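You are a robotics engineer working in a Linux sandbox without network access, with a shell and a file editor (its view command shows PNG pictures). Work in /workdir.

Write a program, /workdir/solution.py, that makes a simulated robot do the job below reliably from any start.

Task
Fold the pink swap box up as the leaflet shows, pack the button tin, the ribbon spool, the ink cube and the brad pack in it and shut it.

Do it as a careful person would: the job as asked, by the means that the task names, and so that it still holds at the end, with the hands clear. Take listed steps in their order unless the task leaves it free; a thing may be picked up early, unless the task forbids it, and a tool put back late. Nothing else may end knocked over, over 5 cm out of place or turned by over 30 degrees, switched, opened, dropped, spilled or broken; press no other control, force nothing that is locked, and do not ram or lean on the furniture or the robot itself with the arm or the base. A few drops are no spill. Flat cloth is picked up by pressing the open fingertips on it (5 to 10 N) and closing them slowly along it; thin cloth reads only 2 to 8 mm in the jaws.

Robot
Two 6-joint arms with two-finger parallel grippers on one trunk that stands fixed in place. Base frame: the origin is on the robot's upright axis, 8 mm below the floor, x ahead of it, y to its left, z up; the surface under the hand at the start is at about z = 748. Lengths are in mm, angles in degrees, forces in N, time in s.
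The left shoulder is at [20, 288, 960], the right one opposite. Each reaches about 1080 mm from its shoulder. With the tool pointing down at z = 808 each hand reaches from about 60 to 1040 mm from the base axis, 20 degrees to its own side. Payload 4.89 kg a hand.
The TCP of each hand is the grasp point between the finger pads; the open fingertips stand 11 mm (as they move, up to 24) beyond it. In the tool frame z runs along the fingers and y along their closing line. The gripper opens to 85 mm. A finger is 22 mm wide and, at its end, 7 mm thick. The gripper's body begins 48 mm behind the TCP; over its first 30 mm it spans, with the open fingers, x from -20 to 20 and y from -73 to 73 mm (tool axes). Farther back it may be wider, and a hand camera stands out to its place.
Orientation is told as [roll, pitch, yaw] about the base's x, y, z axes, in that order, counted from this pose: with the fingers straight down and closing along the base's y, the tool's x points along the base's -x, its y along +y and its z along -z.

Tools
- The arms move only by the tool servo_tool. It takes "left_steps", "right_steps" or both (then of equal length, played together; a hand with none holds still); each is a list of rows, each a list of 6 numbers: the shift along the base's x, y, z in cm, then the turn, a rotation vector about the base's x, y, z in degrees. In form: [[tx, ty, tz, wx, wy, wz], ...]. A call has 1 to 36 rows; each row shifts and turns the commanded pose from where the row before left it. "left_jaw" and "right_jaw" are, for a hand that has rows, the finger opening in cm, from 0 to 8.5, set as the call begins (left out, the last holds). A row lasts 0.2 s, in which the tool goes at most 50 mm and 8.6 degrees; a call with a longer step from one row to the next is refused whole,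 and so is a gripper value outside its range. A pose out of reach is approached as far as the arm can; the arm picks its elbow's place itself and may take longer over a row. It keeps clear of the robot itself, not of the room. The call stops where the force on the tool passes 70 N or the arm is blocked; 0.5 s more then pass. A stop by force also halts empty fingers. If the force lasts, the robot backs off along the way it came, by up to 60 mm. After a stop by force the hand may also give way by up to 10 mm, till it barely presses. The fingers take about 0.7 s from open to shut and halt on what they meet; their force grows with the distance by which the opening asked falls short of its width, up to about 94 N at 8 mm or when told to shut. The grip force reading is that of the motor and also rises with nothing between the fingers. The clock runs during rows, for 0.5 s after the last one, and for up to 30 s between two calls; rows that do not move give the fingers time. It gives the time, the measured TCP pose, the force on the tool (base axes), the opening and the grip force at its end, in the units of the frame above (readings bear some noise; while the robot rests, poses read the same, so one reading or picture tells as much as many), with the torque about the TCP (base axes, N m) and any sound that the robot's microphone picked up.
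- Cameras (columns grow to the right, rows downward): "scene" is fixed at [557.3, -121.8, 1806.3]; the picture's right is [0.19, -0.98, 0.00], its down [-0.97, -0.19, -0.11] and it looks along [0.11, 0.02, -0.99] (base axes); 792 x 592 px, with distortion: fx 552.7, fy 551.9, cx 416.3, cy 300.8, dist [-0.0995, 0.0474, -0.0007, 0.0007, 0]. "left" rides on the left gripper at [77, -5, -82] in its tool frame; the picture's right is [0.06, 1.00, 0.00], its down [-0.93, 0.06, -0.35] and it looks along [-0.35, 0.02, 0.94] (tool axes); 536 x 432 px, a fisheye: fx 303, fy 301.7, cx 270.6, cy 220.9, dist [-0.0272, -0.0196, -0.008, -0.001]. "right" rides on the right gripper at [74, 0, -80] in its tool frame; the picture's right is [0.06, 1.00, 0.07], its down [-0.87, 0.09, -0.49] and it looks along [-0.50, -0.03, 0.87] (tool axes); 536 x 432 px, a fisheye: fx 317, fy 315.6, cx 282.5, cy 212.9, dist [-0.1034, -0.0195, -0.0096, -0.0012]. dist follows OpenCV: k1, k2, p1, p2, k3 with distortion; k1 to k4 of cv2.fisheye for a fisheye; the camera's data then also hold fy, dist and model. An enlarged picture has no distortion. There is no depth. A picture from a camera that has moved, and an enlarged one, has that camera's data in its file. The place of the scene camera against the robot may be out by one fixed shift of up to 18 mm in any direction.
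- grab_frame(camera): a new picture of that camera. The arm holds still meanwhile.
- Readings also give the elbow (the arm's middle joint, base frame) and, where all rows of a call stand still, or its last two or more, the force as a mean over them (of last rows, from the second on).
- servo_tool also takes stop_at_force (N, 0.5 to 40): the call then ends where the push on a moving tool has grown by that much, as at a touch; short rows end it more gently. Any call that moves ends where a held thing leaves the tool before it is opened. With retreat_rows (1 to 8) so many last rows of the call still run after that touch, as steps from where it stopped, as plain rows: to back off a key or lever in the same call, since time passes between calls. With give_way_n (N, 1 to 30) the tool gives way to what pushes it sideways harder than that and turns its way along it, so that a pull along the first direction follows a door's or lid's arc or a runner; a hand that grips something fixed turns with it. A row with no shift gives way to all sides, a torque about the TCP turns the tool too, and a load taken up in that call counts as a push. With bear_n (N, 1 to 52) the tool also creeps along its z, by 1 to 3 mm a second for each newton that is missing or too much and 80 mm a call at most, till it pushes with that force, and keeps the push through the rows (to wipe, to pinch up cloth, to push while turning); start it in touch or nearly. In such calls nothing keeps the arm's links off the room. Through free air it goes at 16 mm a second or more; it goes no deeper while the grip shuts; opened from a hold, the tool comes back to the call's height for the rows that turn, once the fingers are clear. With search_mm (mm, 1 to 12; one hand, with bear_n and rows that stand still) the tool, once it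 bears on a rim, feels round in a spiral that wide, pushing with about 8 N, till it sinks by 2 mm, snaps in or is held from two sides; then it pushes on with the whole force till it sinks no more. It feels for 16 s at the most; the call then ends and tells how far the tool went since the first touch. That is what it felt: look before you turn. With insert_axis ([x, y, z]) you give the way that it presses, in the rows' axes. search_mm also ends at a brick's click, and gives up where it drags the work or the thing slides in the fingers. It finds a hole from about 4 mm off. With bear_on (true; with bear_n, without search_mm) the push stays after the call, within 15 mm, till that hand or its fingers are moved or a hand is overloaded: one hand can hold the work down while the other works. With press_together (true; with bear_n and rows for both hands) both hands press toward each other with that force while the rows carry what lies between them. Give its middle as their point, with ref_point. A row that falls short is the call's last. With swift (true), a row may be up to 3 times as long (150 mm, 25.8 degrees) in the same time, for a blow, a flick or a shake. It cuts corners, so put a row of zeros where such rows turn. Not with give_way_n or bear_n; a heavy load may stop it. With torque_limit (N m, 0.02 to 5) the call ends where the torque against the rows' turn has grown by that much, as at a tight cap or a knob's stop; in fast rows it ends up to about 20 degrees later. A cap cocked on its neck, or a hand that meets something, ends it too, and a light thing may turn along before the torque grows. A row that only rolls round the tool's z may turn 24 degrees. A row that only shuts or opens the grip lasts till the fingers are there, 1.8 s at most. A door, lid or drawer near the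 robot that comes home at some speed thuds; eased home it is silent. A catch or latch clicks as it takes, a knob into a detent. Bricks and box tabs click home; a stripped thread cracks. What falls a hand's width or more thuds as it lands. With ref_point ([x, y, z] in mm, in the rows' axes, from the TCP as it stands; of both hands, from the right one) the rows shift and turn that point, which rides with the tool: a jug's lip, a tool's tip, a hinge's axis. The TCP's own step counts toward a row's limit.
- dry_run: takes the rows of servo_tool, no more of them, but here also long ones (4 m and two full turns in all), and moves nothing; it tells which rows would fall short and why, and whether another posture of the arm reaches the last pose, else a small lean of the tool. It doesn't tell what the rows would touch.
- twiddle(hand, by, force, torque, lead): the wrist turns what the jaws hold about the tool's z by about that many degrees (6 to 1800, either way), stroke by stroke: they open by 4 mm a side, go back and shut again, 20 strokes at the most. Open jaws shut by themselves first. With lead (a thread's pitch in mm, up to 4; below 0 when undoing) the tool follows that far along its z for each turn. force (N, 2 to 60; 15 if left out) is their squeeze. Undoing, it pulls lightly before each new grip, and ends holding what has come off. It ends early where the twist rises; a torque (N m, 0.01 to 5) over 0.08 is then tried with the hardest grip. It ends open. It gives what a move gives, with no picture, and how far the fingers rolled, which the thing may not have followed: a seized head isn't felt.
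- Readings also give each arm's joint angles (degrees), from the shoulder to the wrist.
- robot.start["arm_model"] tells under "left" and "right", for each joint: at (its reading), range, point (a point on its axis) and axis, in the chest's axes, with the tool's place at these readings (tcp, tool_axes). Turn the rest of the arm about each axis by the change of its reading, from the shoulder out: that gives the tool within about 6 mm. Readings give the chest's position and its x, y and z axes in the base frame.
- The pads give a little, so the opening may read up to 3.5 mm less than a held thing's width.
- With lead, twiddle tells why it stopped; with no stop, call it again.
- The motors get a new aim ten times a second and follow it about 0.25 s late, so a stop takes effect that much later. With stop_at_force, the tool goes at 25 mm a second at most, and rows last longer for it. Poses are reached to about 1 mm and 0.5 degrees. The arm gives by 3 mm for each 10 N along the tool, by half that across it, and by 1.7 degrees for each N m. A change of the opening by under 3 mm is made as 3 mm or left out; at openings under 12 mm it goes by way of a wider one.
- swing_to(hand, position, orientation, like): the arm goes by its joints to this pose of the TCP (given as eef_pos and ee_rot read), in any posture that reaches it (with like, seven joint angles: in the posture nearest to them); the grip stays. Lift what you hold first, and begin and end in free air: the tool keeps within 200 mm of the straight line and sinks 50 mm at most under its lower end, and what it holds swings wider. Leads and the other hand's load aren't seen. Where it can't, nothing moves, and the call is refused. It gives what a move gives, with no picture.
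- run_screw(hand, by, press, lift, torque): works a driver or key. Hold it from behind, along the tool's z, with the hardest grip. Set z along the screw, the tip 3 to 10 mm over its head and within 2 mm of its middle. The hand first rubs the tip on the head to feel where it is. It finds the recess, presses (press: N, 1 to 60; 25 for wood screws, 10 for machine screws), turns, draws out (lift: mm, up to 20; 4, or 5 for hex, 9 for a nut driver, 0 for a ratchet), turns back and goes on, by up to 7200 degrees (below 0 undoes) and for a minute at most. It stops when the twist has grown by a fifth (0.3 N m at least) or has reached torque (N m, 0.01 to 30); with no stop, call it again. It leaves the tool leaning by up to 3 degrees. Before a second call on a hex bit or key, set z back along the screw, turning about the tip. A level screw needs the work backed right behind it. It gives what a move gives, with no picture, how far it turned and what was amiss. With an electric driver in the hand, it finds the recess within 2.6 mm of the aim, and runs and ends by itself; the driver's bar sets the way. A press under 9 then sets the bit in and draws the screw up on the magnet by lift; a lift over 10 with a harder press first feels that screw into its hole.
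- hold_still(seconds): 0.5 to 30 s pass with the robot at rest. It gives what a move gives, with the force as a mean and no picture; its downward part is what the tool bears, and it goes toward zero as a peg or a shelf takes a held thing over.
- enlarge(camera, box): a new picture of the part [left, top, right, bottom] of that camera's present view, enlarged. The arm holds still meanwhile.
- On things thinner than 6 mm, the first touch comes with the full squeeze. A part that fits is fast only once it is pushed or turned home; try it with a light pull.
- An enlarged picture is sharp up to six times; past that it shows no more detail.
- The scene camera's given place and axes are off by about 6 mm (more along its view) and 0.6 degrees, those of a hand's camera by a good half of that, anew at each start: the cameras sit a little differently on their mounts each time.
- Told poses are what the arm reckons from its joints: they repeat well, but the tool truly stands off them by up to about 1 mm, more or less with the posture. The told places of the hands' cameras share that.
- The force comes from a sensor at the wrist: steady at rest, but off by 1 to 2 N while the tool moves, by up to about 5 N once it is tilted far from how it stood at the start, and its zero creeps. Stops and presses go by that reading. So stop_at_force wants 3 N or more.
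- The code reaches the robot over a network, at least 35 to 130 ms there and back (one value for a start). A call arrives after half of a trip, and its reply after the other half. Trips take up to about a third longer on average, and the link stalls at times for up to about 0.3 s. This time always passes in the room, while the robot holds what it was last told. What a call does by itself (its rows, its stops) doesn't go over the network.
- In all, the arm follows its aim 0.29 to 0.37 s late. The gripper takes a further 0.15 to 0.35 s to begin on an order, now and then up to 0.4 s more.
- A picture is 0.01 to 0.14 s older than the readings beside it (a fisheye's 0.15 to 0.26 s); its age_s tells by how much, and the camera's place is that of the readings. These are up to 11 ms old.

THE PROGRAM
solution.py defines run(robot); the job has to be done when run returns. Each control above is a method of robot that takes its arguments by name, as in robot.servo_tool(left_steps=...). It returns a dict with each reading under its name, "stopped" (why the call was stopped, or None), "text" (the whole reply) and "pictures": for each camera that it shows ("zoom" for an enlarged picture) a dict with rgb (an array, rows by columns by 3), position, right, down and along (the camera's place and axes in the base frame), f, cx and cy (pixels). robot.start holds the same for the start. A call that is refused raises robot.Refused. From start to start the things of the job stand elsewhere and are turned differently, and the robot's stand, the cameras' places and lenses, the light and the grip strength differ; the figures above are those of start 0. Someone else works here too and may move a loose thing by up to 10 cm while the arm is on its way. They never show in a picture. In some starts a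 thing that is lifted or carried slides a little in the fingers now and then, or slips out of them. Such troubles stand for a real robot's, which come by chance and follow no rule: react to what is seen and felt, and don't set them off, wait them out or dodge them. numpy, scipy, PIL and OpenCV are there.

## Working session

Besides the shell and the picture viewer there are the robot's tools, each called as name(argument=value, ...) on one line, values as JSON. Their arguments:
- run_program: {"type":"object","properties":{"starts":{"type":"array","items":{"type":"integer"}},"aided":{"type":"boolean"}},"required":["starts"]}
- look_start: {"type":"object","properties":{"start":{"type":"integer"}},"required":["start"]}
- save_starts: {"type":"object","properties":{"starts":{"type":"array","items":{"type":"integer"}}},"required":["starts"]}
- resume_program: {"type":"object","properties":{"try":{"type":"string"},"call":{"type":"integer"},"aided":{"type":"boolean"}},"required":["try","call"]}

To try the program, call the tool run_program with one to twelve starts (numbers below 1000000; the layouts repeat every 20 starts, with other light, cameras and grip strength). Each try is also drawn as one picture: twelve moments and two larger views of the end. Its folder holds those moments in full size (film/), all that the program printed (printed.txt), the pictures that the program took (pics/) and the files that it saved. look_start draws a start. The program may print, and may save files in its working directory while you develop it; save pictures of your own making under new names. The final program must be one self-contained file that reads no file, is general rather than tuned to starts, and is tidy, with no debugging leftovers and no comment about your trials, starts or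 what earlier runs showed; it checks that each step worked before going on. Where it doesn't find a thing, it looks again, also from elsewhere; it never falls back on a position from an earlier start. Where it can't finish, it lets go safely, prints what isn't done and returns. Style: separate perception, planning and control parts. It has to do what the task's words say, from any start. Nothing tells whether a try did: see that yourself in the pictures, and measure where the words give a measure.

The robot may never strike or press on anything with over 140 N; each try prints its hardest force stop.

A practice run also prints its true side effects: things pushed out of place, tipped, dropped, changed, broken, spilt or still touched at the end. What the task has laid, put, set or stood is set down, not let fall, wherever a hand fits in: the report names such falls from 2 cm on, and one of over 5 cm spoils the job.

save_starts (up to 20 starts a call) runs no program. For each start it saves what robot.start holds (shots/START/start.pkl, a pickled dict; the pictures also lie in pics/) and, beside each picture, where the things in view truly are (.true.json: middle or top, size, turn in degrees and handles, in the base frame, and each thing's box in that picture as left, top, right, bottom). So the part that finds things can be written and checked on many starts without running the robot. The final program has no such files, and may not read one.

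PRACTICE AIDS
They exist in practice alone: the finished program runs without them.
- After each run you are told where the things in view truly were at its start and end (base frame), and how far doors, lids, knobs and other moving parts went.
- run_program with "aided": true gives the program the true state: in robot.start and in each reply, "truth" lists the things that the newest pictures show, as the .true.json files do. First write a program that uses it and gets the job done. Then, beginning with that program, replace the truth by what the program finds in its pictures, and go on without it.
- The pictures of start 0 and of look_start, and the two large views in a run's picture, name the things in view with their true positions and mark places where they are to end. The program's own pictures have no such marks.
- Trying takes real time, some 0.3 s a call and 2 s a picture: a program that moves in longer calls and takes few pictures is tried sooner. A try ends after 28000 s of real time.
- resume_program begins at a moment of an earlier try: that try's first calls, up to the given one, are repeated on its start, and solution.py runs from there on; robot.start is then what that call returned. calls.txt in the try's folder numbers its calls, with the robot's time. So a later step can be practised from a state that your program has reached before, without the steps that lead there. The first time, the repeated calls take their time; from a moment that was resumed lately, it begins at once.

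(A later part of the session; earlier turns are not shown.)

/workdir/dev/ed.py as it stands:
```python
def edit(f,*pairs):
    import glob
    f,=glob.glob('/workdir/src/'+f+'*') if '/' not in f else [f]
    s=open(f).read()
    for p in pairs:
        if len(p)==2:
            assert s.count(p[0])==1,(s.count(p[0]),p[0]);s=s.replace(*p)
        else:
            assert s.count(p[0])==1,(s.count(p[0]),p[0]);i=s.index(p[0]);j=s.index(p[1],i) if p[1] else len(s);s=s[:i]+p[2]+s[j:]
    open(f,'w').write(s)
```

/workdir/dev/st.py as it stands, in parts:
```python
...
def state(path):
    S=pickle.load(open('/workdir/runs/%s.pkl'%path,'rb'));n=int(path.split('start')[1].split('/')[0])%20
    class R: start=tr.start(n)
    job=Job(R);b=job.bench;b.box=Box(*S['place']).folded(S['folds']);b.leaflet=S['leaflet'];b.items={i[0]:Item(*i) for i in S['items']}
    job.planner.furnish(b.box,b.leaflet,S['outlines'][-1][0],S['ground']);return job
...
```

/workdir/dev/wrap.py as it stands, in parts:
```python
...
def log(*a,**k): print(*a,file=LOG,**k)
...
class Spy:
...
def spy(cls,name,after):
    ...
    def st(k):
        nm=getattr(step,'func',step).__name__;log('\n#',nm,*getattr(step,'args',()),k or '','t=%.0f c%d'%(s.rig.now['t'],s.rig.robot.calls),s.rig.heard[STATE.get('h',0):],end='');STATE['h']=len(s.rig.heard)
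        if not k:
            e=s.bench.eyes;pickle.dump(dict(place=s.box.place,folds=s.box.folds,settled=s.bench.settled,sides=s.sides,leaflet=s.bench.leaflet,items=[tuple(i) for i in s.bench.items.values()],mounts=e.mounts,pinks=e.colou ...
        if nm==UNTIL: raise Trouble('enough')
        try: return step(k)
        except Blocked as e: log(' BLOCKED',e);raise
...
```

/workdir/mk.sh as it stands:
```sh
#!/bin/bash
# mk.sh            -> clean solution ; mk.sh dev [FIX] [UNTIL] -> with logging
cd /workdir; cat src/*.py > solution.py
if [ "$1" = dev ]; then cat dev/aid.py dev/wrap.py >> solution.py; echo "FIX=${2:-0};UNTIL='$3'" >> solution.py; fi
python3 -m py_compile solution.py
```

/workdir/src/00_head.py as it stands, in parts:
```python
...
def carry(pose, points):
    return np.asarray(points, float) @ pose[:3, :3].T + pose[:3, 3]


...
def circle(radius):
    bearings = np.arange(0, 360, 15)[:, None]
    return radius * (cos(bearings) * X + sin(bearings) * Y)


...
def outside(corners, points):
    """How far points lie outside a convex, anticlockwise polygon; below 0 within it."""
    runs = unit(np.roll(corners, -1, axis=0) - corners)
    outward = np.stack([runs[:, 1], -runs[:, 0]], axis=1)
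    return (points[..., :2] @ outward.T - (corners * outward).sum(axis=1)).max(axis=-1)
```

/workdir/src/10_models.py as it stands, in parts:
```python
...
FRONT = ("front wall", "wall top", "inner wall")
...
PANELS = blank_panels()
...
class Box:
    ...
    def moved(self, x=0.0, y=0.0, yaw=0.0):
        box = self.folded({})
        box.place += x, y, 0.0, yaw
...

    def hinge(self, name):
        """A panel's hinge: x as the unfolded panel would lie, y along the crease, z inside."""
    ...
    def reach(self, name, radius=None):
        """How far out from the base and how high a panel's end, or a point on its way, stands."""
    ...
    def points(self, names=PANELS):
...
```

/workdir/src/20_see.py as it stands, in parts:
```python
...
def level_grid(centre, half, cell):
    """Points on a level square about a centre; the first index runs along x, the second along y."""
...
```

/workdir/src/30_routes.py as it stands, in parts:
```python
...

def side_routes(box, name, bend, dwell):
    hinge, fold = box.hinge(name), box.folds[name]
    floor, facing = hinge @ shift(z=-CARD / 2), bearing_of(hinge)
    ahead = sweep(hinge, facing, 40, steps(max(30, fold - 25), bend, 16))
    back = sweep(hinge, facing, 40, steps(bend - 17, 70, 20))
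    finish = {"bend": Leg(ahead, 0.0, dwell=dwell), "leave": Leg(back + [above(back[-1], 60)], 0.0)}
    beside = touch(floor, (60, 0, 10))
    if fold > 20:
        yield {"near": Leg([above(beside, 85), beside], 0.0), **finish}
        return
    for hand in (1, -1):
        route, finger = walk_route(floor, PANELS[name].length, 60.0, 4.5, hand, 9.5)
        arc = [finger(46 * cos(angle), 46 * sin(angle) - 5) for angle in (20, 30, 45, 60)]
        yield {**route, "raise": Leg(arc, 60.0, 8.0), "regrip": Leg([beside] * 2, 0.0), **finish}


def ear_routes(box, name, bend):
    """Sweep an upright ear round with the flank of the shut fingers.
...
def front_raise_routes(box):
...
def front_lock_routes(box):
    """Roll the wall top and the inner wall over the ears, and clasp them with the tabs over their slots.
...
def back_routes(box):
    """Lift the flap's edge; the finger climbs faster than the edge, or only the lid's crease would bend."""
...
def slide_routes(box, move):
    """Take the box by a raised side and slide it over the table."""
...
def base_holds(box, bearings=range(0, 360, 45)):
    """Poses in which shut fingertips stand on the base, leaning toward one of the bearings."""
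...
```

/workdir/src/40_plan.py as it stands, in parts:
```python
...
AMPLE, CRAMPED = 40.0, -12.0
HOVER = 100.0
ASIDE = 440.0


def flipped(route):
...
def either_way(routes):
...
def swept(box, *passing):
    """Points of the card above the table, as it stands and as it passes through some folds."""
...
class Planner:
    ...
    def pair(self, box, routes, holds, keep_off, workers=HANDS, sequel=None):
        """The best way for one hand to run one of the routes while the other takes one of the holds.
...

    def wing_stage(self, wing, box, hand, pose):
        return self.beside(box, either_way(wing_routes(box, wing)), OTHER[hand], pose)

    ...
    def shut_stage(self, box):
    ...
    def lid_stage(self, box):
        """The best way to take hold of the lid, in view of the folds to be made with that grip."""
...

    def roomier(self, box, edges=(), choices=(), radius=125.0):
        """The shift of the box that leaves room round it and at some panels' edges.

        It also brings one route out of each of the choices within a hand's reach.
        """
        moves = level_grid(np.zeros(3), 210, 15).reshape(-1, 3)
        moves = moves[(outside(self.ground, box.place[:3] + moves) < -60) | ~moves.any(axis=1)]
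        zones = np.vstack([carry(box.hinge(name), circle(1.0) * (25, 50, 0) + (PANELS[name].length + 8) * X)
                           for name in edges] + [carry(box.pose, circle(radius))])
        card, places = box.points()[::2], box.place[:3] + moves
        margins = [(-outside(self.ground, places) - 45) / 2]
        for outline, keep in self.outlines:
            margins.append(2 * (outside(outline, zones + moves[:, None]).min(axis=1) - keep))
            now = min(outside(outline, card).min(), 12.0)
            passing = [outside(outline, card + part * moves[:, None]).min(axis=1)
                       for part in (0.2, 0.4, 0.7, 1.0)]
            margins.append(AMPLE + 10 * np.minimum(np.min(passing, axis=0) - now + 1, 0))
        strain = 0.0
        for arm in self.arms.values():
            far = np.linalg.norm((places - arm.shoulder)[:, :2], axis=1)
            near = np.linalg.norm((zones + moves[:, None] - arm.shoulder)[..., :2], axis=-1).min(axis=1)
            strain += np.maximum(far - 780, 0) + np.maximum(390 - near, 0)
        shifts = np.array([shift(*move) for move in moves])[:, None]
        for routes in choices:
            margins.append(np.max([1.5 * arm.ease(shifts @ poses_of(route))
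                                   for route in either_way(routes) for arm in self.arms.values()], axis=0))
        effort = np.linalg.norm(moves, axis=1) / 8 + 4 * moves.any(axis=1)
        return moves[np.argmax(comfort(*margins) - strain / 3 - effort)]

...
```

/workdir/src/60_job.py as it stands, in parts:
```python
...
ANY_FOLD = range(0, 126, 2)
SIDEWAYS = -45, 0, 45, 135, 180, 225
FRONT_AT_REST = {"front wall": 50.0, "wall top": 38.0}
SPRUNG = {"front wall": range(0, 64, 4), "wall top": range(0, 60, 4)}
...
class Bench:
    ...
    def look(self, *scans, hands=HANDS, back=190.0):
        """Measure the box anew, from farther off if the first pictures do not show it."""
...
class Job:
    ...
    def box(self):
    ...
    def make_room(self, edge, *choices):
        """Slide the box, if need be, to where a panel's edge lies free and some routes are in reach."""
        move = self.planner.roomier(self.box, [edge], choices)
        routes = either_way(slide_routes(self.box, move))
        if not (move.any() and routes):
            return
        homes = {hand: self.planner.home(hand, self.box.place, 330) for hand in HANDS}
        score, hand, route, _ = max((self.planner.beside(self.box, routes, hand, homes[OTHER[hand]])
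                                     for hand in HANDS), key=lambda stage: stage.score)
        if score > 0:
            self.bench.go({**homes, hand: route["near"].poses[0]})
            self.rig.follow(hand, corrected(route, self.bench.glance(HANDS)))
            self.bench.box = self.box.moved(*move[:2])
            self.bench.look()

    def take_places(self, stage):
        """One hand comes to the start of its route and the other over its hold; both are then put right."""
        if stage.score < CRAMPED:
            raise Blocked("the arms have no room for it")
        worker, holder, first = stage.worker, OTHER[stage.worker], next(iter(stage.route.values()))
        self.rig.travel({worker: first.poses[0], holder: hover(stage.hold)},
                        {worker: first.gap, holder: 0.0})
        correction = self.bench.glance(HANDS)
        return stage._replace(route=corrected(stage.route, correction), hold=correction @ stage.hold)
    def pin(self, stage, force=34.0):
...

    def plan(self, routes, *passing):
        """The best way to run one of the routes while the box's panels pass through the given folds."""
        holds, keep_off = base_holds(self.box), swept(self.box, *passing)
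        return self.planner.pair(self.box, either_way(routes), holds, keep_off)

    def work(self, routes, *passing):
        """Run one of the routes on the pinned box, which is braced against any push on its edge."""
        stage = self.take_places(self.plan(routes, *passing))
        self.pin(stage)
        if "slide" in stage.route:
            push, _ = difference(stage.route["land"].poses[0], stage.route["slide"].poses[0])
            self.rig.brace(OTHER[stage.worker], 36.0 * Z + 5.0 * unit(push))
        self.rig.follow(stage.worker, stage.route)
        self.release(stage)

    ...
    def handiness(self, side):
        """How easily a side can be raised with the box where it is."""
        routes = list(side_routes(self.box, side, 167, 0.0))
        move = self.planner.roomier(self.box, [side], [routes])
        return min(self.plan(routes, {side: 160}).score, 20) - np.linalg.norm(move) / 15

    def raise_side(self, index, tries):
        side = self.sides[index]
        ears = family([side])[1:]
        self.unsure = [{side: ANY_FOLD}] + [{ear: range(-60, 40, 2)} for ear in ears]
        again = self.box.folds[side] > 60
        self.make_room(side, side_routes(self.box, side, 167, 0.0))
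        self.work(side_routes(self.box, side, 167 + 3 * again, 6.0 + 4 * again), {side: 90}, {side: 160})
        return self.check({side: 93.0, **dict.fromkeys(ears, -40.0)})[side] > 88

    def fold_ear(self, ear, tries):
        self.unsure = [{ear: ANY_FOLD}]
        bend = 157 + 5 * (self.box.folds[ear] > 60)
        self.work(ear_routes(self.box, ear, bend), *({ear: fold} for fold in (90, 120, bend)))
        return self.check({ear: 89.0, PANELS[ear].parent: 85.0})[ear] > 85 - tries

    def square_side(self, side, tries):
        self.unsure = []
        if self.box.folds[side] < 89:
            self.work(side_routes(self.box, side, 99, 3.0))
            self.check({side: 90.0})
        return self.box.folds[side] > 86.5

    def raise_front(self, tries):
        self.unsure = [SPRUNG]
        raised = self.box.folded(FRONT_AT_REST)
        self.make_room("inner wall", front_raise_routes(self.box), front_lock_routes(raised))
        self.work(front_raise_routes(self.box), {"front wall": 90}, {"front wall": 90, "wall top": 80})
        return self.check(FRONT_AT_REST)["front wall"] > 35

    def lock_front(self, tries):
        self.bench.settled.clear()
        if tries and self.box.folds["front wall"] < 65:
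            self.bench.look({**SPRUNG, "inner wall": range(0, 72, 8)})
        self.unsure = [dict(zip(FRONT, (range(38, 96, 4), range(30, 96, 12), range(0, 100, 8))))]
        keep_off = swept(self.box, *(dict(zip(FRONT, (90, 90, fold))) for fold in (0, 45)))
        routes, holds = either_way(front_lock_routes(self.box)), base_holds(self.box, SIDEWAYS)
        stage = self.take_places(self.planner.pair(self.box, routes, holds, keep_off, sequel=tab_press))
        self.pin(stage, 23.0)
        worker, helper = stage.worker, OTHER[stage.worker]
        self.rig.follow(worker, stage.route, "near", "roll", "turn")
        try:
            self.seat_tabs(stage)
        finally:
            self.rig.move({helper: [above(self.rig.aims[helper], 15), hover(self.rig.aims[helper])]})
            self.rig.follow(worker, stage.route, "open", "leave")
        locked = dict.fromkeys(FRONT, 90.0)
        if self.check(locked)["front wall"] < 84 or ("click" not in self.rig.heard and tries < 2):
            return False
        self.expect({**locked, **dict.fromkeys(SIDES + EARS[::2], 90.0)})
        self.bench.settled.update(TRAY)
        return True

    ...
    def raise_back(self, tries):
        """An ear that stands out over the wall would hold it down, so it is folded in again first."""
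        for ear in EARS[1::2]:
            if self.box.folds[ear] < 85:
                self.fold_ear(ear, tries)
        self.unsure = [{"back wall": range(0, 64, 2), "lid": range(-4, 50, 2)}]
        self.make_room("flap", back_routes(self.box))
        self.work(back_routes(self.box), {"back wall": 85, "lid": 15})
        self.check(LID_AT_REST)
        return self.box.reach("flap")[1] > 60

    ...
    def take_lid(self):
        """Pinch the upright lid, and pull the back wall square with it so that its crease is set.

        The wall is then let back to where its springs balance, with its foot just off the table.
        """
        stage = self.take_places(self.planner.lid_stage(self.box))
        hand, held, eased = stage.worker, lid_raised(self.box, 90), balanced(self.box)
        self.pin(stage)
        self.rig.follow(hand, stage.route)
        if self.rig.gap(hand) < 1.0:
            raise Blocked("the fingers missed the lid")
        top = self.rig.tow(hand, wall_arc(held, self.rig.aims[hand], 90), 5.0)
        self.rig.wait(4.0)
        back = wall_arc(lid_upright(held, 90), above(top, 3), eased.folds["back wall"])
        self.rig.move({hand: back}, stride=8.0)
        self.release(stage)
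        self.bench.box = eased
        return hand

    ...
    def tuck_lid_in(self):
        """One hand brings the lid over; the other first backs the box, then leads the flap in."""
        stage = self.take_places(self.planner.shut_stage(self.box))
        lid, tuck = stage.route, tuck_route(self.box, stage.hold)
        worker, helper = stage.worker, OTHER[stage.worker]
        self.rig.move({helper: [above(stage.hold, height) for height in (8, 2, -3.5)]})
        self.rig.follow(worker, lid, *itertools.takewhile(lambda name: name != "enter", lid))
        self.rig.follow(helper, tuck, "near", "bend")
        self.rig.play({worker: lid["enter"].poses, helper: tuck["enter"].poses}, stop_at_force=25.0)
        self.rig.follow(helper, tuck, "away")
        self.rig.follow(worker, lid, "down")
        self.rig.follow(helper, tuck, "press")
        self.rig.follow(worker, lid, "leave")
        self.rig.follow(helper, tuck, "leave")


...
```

View /workdir/runs/087_start97/pics/020_scene.png

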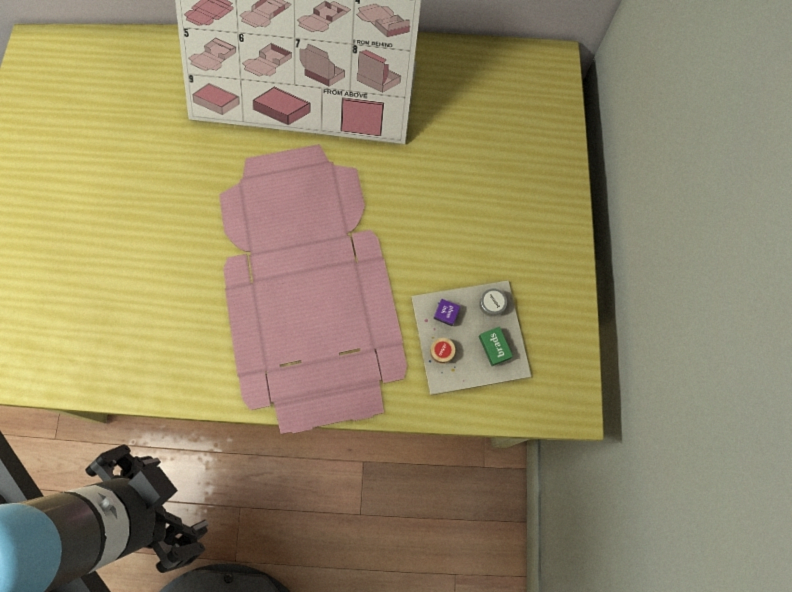

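```bash
cd /workdir && cp -r src /tmp/src_bak1 && python3 - <<'E'
exec(open('dev/ed.py').read())
edit('40',
('''    def roomier(self, box, edges=(), choices=(), radius=125.0):
        """The shift of the box that leaves room round it and at some panels' edges.

        It also brings one route out of each of the choices within a hand's reach.
        """
        moves = level_grid(np.zeros(3), 210, 15).reshape(-1, 3)
        moves = moves[(outside(self.ground, box.place[:3] + moves) < -60) | ~moves.any(axis=1)]
        zones = np.vstack([carry(box.hinge(name), circle(1.0) * (25, 50, 0) + (PANELS[name].length + 8) * X)
                           for name in edges] + [carry(box.pose, circle(radius))])
        card, places = box.points()[::2], box.place[:3] + moves
        margins = [(-outside(self.ground, places) - 45) / 2]
        for outline, keep in self.outlines:
            margins.append(2 * (outside(outline, zones + moves[:, None]).min(axis=1) - keep))
            now = min(outside(outline, card).min(), 12.0)
            passing = [outside(outline, card + part * moves[:, None]).min(axis=1)
                       for part in (0.2, 0.4, 0.7, 1.0)]
            margins.append(AMPLE + 10 * np.minimum(np.min(passing, axis=0) - now + 1, 0))
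        strain = 0.0
        for arm in self.arms.values():
            far = np.linalg.norm((places - arm.shoulder)[:, :2], axis=1)
''','''    def leeway(self, box, moves, zones):
        """The margins by which the slid box stays on the table, and it and its zones off other things."""
        card = box.points()[::2]
        margins = [(-outside(self.ground, box.place[:3] + moves) - 45) / 2]
        for outline, keep in self.outlines:
            margins.append(2 * (outside(outline, zones + moves[:, None]).min(axis=1) - keep))
            now = min(outside(outline, card).min(), 12.0)
            passing = [outside(outline, card + part * moves[:, None]).min(axis=1)
                       for part in (0.2, 0.4, 0.7, 1.0)]
            margins.append(AMPLE + 10 * np.minimum(np.min(passing, axis=0) - now + 1, 0))
        return margins

    def relief(self, box, plan, score):
        """A short slide of the box after which plan(box) gives a clearly better score, if there is one."""
        moves = np.vstack([circle(radius)[::3] for radius in (30.0, 60.0)])
        leeways = np.min(self.leeway(box, moves, carry(box.pose, circle(110.0))), axis=0)
        best, bar = np.zeros(3), score + 6
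        for move, leeway in zip(moves, leeways):
            if leeway > max(bar, 10):
                merit = min(plan(box.moved(*move[:2])).score, leeway)
                if merit > bar:
                    best, bar = move, merit + 2
        return best

    def roomier(self, box, edges=(), choices=(), radius=125.0):
        """The shift of the box that leaves room round it and at some panels' edges.

        It also brings one route out of each of the choices within a hand's reach.
        """
        moves = level_grid(np.zeros(3), 210, 15).reshape(-1, 3)
        moves = moves[(outside(self.ground, box.place[:3] + moves) < -60) | ~moves.any(axis=1)]
        zones = np.vstack([carry(box.hinge(name), circle(1.0) * (25, 50, 0) + (PANELS[name].length + 8) * X)
                           for name in edges] + [carry(box.pose, circle(radius))])
        margins, strain = self.leeway(box, moves, zones), 0.0
        for arm in self.arms.values():
            far = np.linalg.norm((box.place[:3] + moves - arm.shoulder)[:, :2], axis=1)
'''),
('''    def wing_stage(self''','''    def pinned_stage(self, box, routes, passing):
        """The best way to run one of routes(box) on the pinned box while it passes through some folds."""
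        return self.pair(box, either_way(routes(box)), base_holds(box), swept(box, *passing))

    def lock_stage(self, box):
        routes, holds = either_way(front_lock_routes(box)), base_holds(box, SIDEWAYS)
        keep_off = swept(box, *(dict(zip(FRONT, (90, 90, fold))) for fold in (0, 45)))
        return self.pair(box, routes, holds, keep_off, sequel=tab_press)

    def wing_stage(self'''),
('''ASIDE = 440.0
''','''ASIDE = 440.0
SIDEWAYS = -45, 0, 45, 135, 180, 225
'''))
edit('60',
('''SIDEWAYS = -45, 0, 45, 135, 180, 225
''',''),
('''        move = self.planner.roomier(self.box, [edge], choices)
        routes = either_way(slide_routes(self.box, move))
        if not (move.any() and routes):
            return
''','''        self.slide(self.planner.roomier(self.box, [edge], choices))

    def slide(self, move):
        """Shift the box by a raised side; tells whether that was done."""
        routes = either_way(slide_routes(self.box, move))
        if not (move.any() and routes):
            return False
'''),
('''            self.bench.look()

    def take_places(self, stage):
        """One hand comes to the start of its route and the other over its hold; both are then put right."""
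        if stage.score < CRAMPED:
''','''            self.bench.look()
        return score > 0

    def take_places(self, plan):
        """Bring the hands to the stage that plan(box) gives: one to its route, the other over its hold."""
        stage = plan(self.box)
        if stage.score < 0 and self.slide(self.planner.relief(self.box, plan, stage.score)):
            stage = plan(self.box)
        if stage.score < CRAMPED:
'''),
('''    def plan(self, routes, *passing):
        """The best way to run one of the routes while the box's panels pass through the given folds."""
        holds, keep_off = base_holds(self.box), swept(self.box, *passing)
        return self.planner.pair(self.box, either_way(routes), holds, keep_off)

    def work(self, routes, *passing):
        """Run one of the routes on the pinned box, which is braced against any push on its edge."""
        stage = self.take_places(self.plan(routes, *passing))
''','''    def work(self, routes, *passing):
        """Run one of routes(box) on the pinned box, which is braced against any push on its edge."""
        stage = self.take_places(lambda box: self.planner.pinned_stage(box, routes, passing))
'''),
('''        routes = list(side_routes(self.box, side, 167, 0.0))
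        move = self.planner.roomier(self.box, [side], [routes])
        return min(self.plan(routes, {side: 160}).score, 20) - np.linalg.norm(move) / 15
''','''        stage = self.planner.pinned_stage(self.box, lambda box: side_routes(box, side), [{side: 160}])
        move = self.planner.roomier(self.box, [side], [side_routes(self.box, side)])
        return min(stage.score, 20) - np.linalg.norm(move) / 15
'''),
('''        again = self.box.folds[side] > 60
        self.make_room(side, side_routes(self.box, side, 167, 0.0))
        self.work(side_routes(self.box, side, 167 + 3 * again, 6.0 + 4 * again), {side: 90}, {side: 160})
''','''        harder = (170, 10.0) if self.box.folds[side] > 60 else ()
        self.make_room(side, side_routes(self.box, side))
        self.work(lambda box: side_routes(box, side, *harder), {side: 90}, {side: 160})
'''),
("self.work(ear_routes(self.box, ear, bend), ","self.work(lambda box: ear_routes(box, ear, bend), "),
("self.work(side_routes(self.box, side, 99, 3.0))","self.work(lambda box: side_routes(box, side, 99, 3.0))"),
("self.work(front_raise_routes(self.box), ","self.work(front_raise_routes, "),
("self.work(back_routes(self.box), ","self.work(back_routes, "),
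('''        self.bench.settled.clear()
        if tries and self.box.folds["front wall"] < 65:
            self.bench.look({**SPRUNG, "inner wall": range(0, 72, 8)})
        self.unsure = [dict(zip(FRONT, (range(38, 96, 4), range(30, 96, 12), range(0, 100, 8))))]
        keep_off = swept(self.box, *(dict(zip(FRONT, (90, 90, fold))) for fold in (0, 45)))
        routes, holds = either_way(front_lock_routes(self.box)), base_holds(self.box, SIDEWAYS)
        stage = self.take_places(self.planner.pair(self.box, routes, holds, keep_off, sequel=tab_press))
        self.pin(stage, 23.0)
''','''        if not self.bench.settled and self.box.folds["front wall"] < 65:
            self.bench.look({**SPRUNG, "inner wall": range(0, 72, 8)})
        stage = self.take_places(self.planner.lock_stage)
        self.pin(stage, 23.0)
        self.bench.settled.clear()
        self.unsure = [dict(zip(FRONT, (range(38, 96, 4), range(30, 96, 12), range(0, 100, 8))))]
'''),
("self.take_places(self.planner.lid_stage(self.box))","self.take_places(self.planner.lid_stage)"),
("self.take_places(self.planner.shut_stage(self.box))","self.take_places(self.planner.shut_stage)"),
)
edit('30',("def side_routes(box, name, bend, dwell):","def side_routes(box, name, bend=167, dwell=6.0):"))
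E
cat >> dev/wrap.py <<'E'

spy(Planner,'relief',lambda s,r,b,p,sc:log(' RELIEF %.0f'%sc,r[:2],end=''))
spy(Job,'take_places',lambda s,r,p:log(' stage',r if isinstance(r,str) else '%.0f'%r.score,end=''))
E
./mk.sh; cat mock.sh; cat dev/mock2.py; cat > dev/t97.py <<'E'
exec(open('/workdir/dev/st.py').read())
import time
job=state('087_start97/state_183');pl=job.planner;box=job.box
t=time.time();s=pl.lock_stage(box).score;print(s,time.time()-t)
m=pl.relief(box,pl.lock_stage,s);print(m,time.time()-t,pl.lock_stage(box.moved(*m[:2])).score)
E
python3 dev/t97.py
```

```text
#!/bin/bash
export OMP_NUM_THREADS=1 OPENBLAS_NUM_THREADS=1; cd /workdir
echo ${@:-$(seq 0 19)} | xargs -n1 -P2 python3 dev/mock2.py 2>&1 | grep -v "^ " | tail -40 | sort -sn
exec(open('/workdir/dev/off.py').read())
class Mock:
    class Refused(Exception): pass
    def __init__(s,n):
        s.start=tr.start(n);s.r=dict(s.start,text='',stopped=None);s.rig=Rig(s);s.calls=0;s.log={};s.pics=0;s.sw=[]
    def bad(s,k,v,lim):
        if v<lim and os.environ.get('V'):
            import traceback;print('  ',k,round(v),[f.name for f in traceback.extract_stack()][2:-3],[(s.rig.aims[h][:3,3]-s.job.box.place[:3]).round() for h in HANDS],s.job.box.place.round())
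        if v<lim: s.log[k]=min(s.log.get(k,99),round(v))
    def servo_tool(s,swift=False,**a):
        k=3 if swift else 1;P={h:[s.rig.aims[h]] for h in HANDS};s.calls+=1
        for h in HANDS:
            rows=a.get(h+'_steps')
            if not rows: continue
            assert len(rows)<=36;n=len(rows);P[h]=[]
            for r in rows:
                assert np.linalg.norm(r[:3])<=5*k and np.linalg.norm(r[3:])<=8.6*k,r
                for _ in range(k):
                    p=turn(r[3:],1/k)@s.rig.aims[h];p[:3,3]=s.rig.aims[h][:3,3]+np.array(r[:3])*10/k;s.rig.aims[h]=p;P[h].append(p)
            s.bad('ease',float(s.rig.arms[h].ease(P[h])),-2)
            s.r[h+'_eef_pos']=p[:3,3];s.r[h+'_ee_rot']=Rotation.from_matrix((p@DOWN)[:3,:3]).as_euler('xyz',degrees=True)
            if h+'_jaw' in a: assert 0<=a[h+'_jaw']<=8.5;s.r[h+'_opening']=a[h+'_jaw']*10
        (c,r),(d,q)=B=[s.rig.arms[h].balls(P[h],s.r[h+'_opening']) for h in HANDS]
        s.bad('arms'+'T'*swift,(np.linalg.norm(c[:,:,None]-d[:,None],axis=-1)-r[:,None]-q).min(),5)
        for h,(c,r) in zip(HANDS,B):
            s.sw.append((s.stepname,h,swift,c.astype('f4'),r,s.job.box.place.copy(),dict(s.job.box.folds)))
            if s.job.planner.obstacles: s.bad('obst',(s.job.planner.obstacles.query(c)[0]-r).min(),3)
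            if swift and len(P[h])>1: s.bad('cardT',(cKDTree(s.job.box.points()).query(c)[0]-r).min(),8)
        s.r['t']+=n*.2+.7;return dict(s.r)
    def hold_still(s,seconds): s.r['t']+=seconds;return dict(s.r)
def go(n):
    m=Mock(n);job=m.job=Job(m);b=job.bench;T=tr.truth(n);b.find_blank(10.0,list(b.eyes.first.values()));first=b.eyes.first['scene'];out=[]
    def grab(*a): m.pics+=1;return first
    b.eyes.grab=grab;G=globals();G['track_box']=lambda box,*a:box;b.glance=lambda h:np.eye(4)
    def survey(*a):
        b.park();b.leaflet=find_leaflet(first,b.box)
        for k in SUPPLIES: b.items[k]=Item(k,np.array([*T[k]['centre'][:2],b.table+6]),T[k]['yaw'])
        return first
    def cal(*a):
        h=job.planner.nearest(b.box.place);b.look()
        for y in (-85,85): b.go({h:job.planner.overhead(h,b.box.place,y),OTHER[h]:job.planner.home(OTHER[h],b.box.place,330)})
    b.survey=survey;b.calibrate=cal
    def spot(k,v,c,half): b.items[k]=b.items[k]._replace(place=np.array([*c[:2],b.table+6]));return b.items[k]
    b.spot=spot;R=job.rig;R.heard='click';R.feel=lambda *a:np.zeros(3);R.holding=lambda h:True;R.grip=lambda h,w:R.jaws(h,w,3);R.gap=lambda h:max(2.9,m.r[h+'_opening'])
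    R.press=lambda h,p,d:R.move({h:[p]});R.tow=lambda h,w,f:(R.move({h:w}),w[-1])[1]
    for nm in ('take_places','make_room','spin'):
        def w(f,nm):
            def g(*a):
                y=job.box.place.copy();r=f(*a);d=job.box.place-y
                if nm!='make_room' or d.any(): out.append('%s%.0f'%(r.worker[0],r.score) if nm=='take_places' else 'D%s'%(d[:3]@job.box.pose[:3,:2]).round().astype(int) if nm=='make_room' else 'S%.0f:%.0f'%(d[3],m.sp))
                return r
            return g
        setattr(job,nm,w(getattr(job,nm),nm))
    fs=job.planner.spin
    def spin(*a): r=fs(*a);m.sp=r[0];return r
    job.planner.spin=spin
    f=job.planner.fetch
    def fetch(*a): r=f(*a);out.append('F%s%.0f'%((r.worker or '-')[0],r.score));return r
    job.planner.fetch=fetch;t=time.time()
    for i,(name,step) in enumerate(job.steps()):
        m.stepname=name
        try: step(0)
        except Blocked as e: out.append('BLOCKED(%s %s)'%(name,e));break
        if m.log: out.append('!%d%s'%(i,m.log));m.log={}
    pickle.dump(dict(sw=m.sw,ground=job.planner.ground,outlines=job.planner.outlines),open('/tmp/sw%d.pkl'%n,'wb'))
    print(n,' '.join(out).replace("'",''),'| t=%.0f calls=%d pics=%d cpu=%.0f'%(m.r['t'],m.calls,m.pics,time.time()-t),flush=True)
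for n in sys.argv[1:]: go(int(n))
-18.07430392601832 0.6578764915466309
[ -0. -60.  -0.] 10.089286088943481 20.980156235164294
```

```bash
cd /workdir && nproc && ./mk.sh && (time ./mock.sh) 2>&1 | cut -c1-260
```

```text
2
0 l37 r35 l37 l39 r39 l36 l39 r38 r37 r21 l38 l39 S45:38 S-135:35 S90:33 Fr40 Fr39 Fr39 Fr39 l36 | t=481 calls=222 pics=67 cpu=52
1 l37 l18 r39 l37 l37 l39 l36 l29 r36 r12 l37 l39 S15:39 S-135:35 S60:34 Fr39 Fr39 Fr39 Fr39 l36 | t=477 calls=222 pics=67 cpu=44
2 l37 r35 l37 l39 r39 l39 l38 r38 r37 r21 l38 l39 S45:38 S-150:35 S90:33 Fr39 Fr39 Fr39 Fr39 l36 | t=483 calls=222 pics=67 cpu=51
3 l37 D[12 -8] r35 l39 l39 r38 l39 l39 r38 r36 r21 D[ 12 -62] l38 l39 S75:37 S-90:34 S30:35 Fr39 Fr39 Fr39 Fr40 l36 | t=498 calls=236 pics=73 cpu=47
4 l37 r35 r39 l38 r39 l39 l38 r38 r37 r21 l22 l39 S45:38 S-150:35 S75:33 Fr39 Fr40 Fr39 Fr39 l35 | t=483 calls=222 pics=67 cpu=54
5 l37 D[28 38] r35 l39 l39 r25 l38 l39 r38 r36 r21 l38 l39 S45:38 S-75:37 S45:34 Fr39 Fr39 Fr39 Fr38 l35 | t=489 calls=229 pics=70 cpu=49
6 l37 D[-14  -5] r35 l39 l39 l38 r38 l39 r38 l37 l21 D[ 24 -24] r38 r39 S45:37 S-135:36 S150:14 Fr39 Fr39 Fr39 Fr37 l31 | t=501 calls=236 pics=73 cpu=52
7 l37 r35 l37 l39 r39 l24 l38 r38 r37 r21 l38 l39 S45:38 S-135:35 S90:33 Fr39 Fr39 Fr39 Fr39 l36 | t=482 calls=222 pics=67 cpu=53
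8 l37 D[-14  -5] r35 l39 l39 l37 r36 l39 r38 l37 l21 D[  5 -14] r38 r39 S45:38 S-135:36 S150:14 Fr39 Fr39 Fr39 Fr36 l21 | t=499 calls=236 pics=73 cpu=57
9 l37 D[ 28 -10] l34 l38 l39 r38 l39 l38 r38 r36 l21 D[  8 -67] l38 l39 S90:37 S-75:37 S-15:35 Fr38 Fr39 Fr39 Fr39 l36 | t=503 calls=236 pics=73 cpu=48
10 l37 D[29 -8] l35 l39 l39 r38 r39 l39 r38 r36 l21 D[-20 -72] l38 l39 S75:37 S-60:37 S45:34 Fr39 Fr39 Fr39 Fr39 l35 | t=507 calls=236 pics=73 cpu=48
11 l37 r34 l39 l39 l38 r38 l38 r38 l36 l21 r38 r39 S15:39 S-60:37 S75:30 Fr37 Fr36 Fr39 Fr34 r32 | t=484 calls=222 pics=67 cpu=39
12 l37 r35 l39 l39 r38 r39 l39 r38 l25 l21 D[ 86 -65] r24 r38 S15:39 S-135:36 S0:28 Fr30 Fr39 Fr39 Fr39 r28 | t=492 calls=229 pics=70 cpu=59
13 r37 D[32 10] l35 r39 l39 r38 l38 l38 r38 D[17 12] l32 l21 D[ -2 -15] l37 l39 S-135:36 S30:36 S120:33 Fr39 Fr39 Fr39 Fr39 l36 | t=508 calls=243 pics=76 cpu=40
14 l37 D[21  4] r35 l39 l39 r37 r39 l39 r38 D[-12  63] r27 r11 D[ -1 -54] l38 l38 S45:37 S-60:38 S45:34 Fr31 Fr37 Fr29 Fr35 l35 | t=518 calls=243 pics=76 cpu=48
15 r37 l35 r39 l39 r38 l39 r38 l38 r37 r7 l38 l39 S0:39 S-150:35 S105:33 Fr39 Fr39 Fr39 Fr37 l36 | t=483 calls=222 pics=67 cpu=44
16 l37 l35 r39 l39 l38 l39 r38 l38 D[14 26] r36 r21 D[ 52 -62] l38 l39 S-15:39 S-90:34 S30:35 Fr38 Fr39 Fr39 Fr39 l35 | t=502 calls=236 pics=73 cpu=41
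17 l35 D[-29 -69] l20 r39 l39 r39 l39 l36 l29 r36 r21 l38 l39 S75:38 S-165:35 S75:34 Fl37 Fl39 Fl39 Fl39 l36 | t=495 calls=229 pics=70 cpu=37
18 l22 D[  7 175] l35 l39 r39 l39 r38 r38 l35 l37 l7 r39 r39 S105:30 S-45:31 S-45:27 Fr39 Fr39 Fr39 Fr22 r36 | t=495 calls=229 pics=70 cpu=39
19 l37 r35 l39 r37 l38 r38 l39 r38 l37 l21 D[  -8 -117] r38 r39 S15:37 S-75:37 S-30:19 Fr39 Fr39 Fr39 Fr38 r19 | t=495 calls=229 pics=70 cpu=66

real	8m36.705s
user	16m1.206s
sys	0m21.227s
```

```bash
cd /workdir && ./mk.sh dev && tail -3 solution.py
```

```text
spy(Planner,'relief',lambda s,r,b,p,sc:log(' RELIEF %.0f'%sc,r[:2],end=''))
spy(Job,'take_places',lambda s,r,p:log(' stage',r if isinstance(r,str) else '%.0f'%r.score,end=''))
FIX=0;UNTIL=''
```

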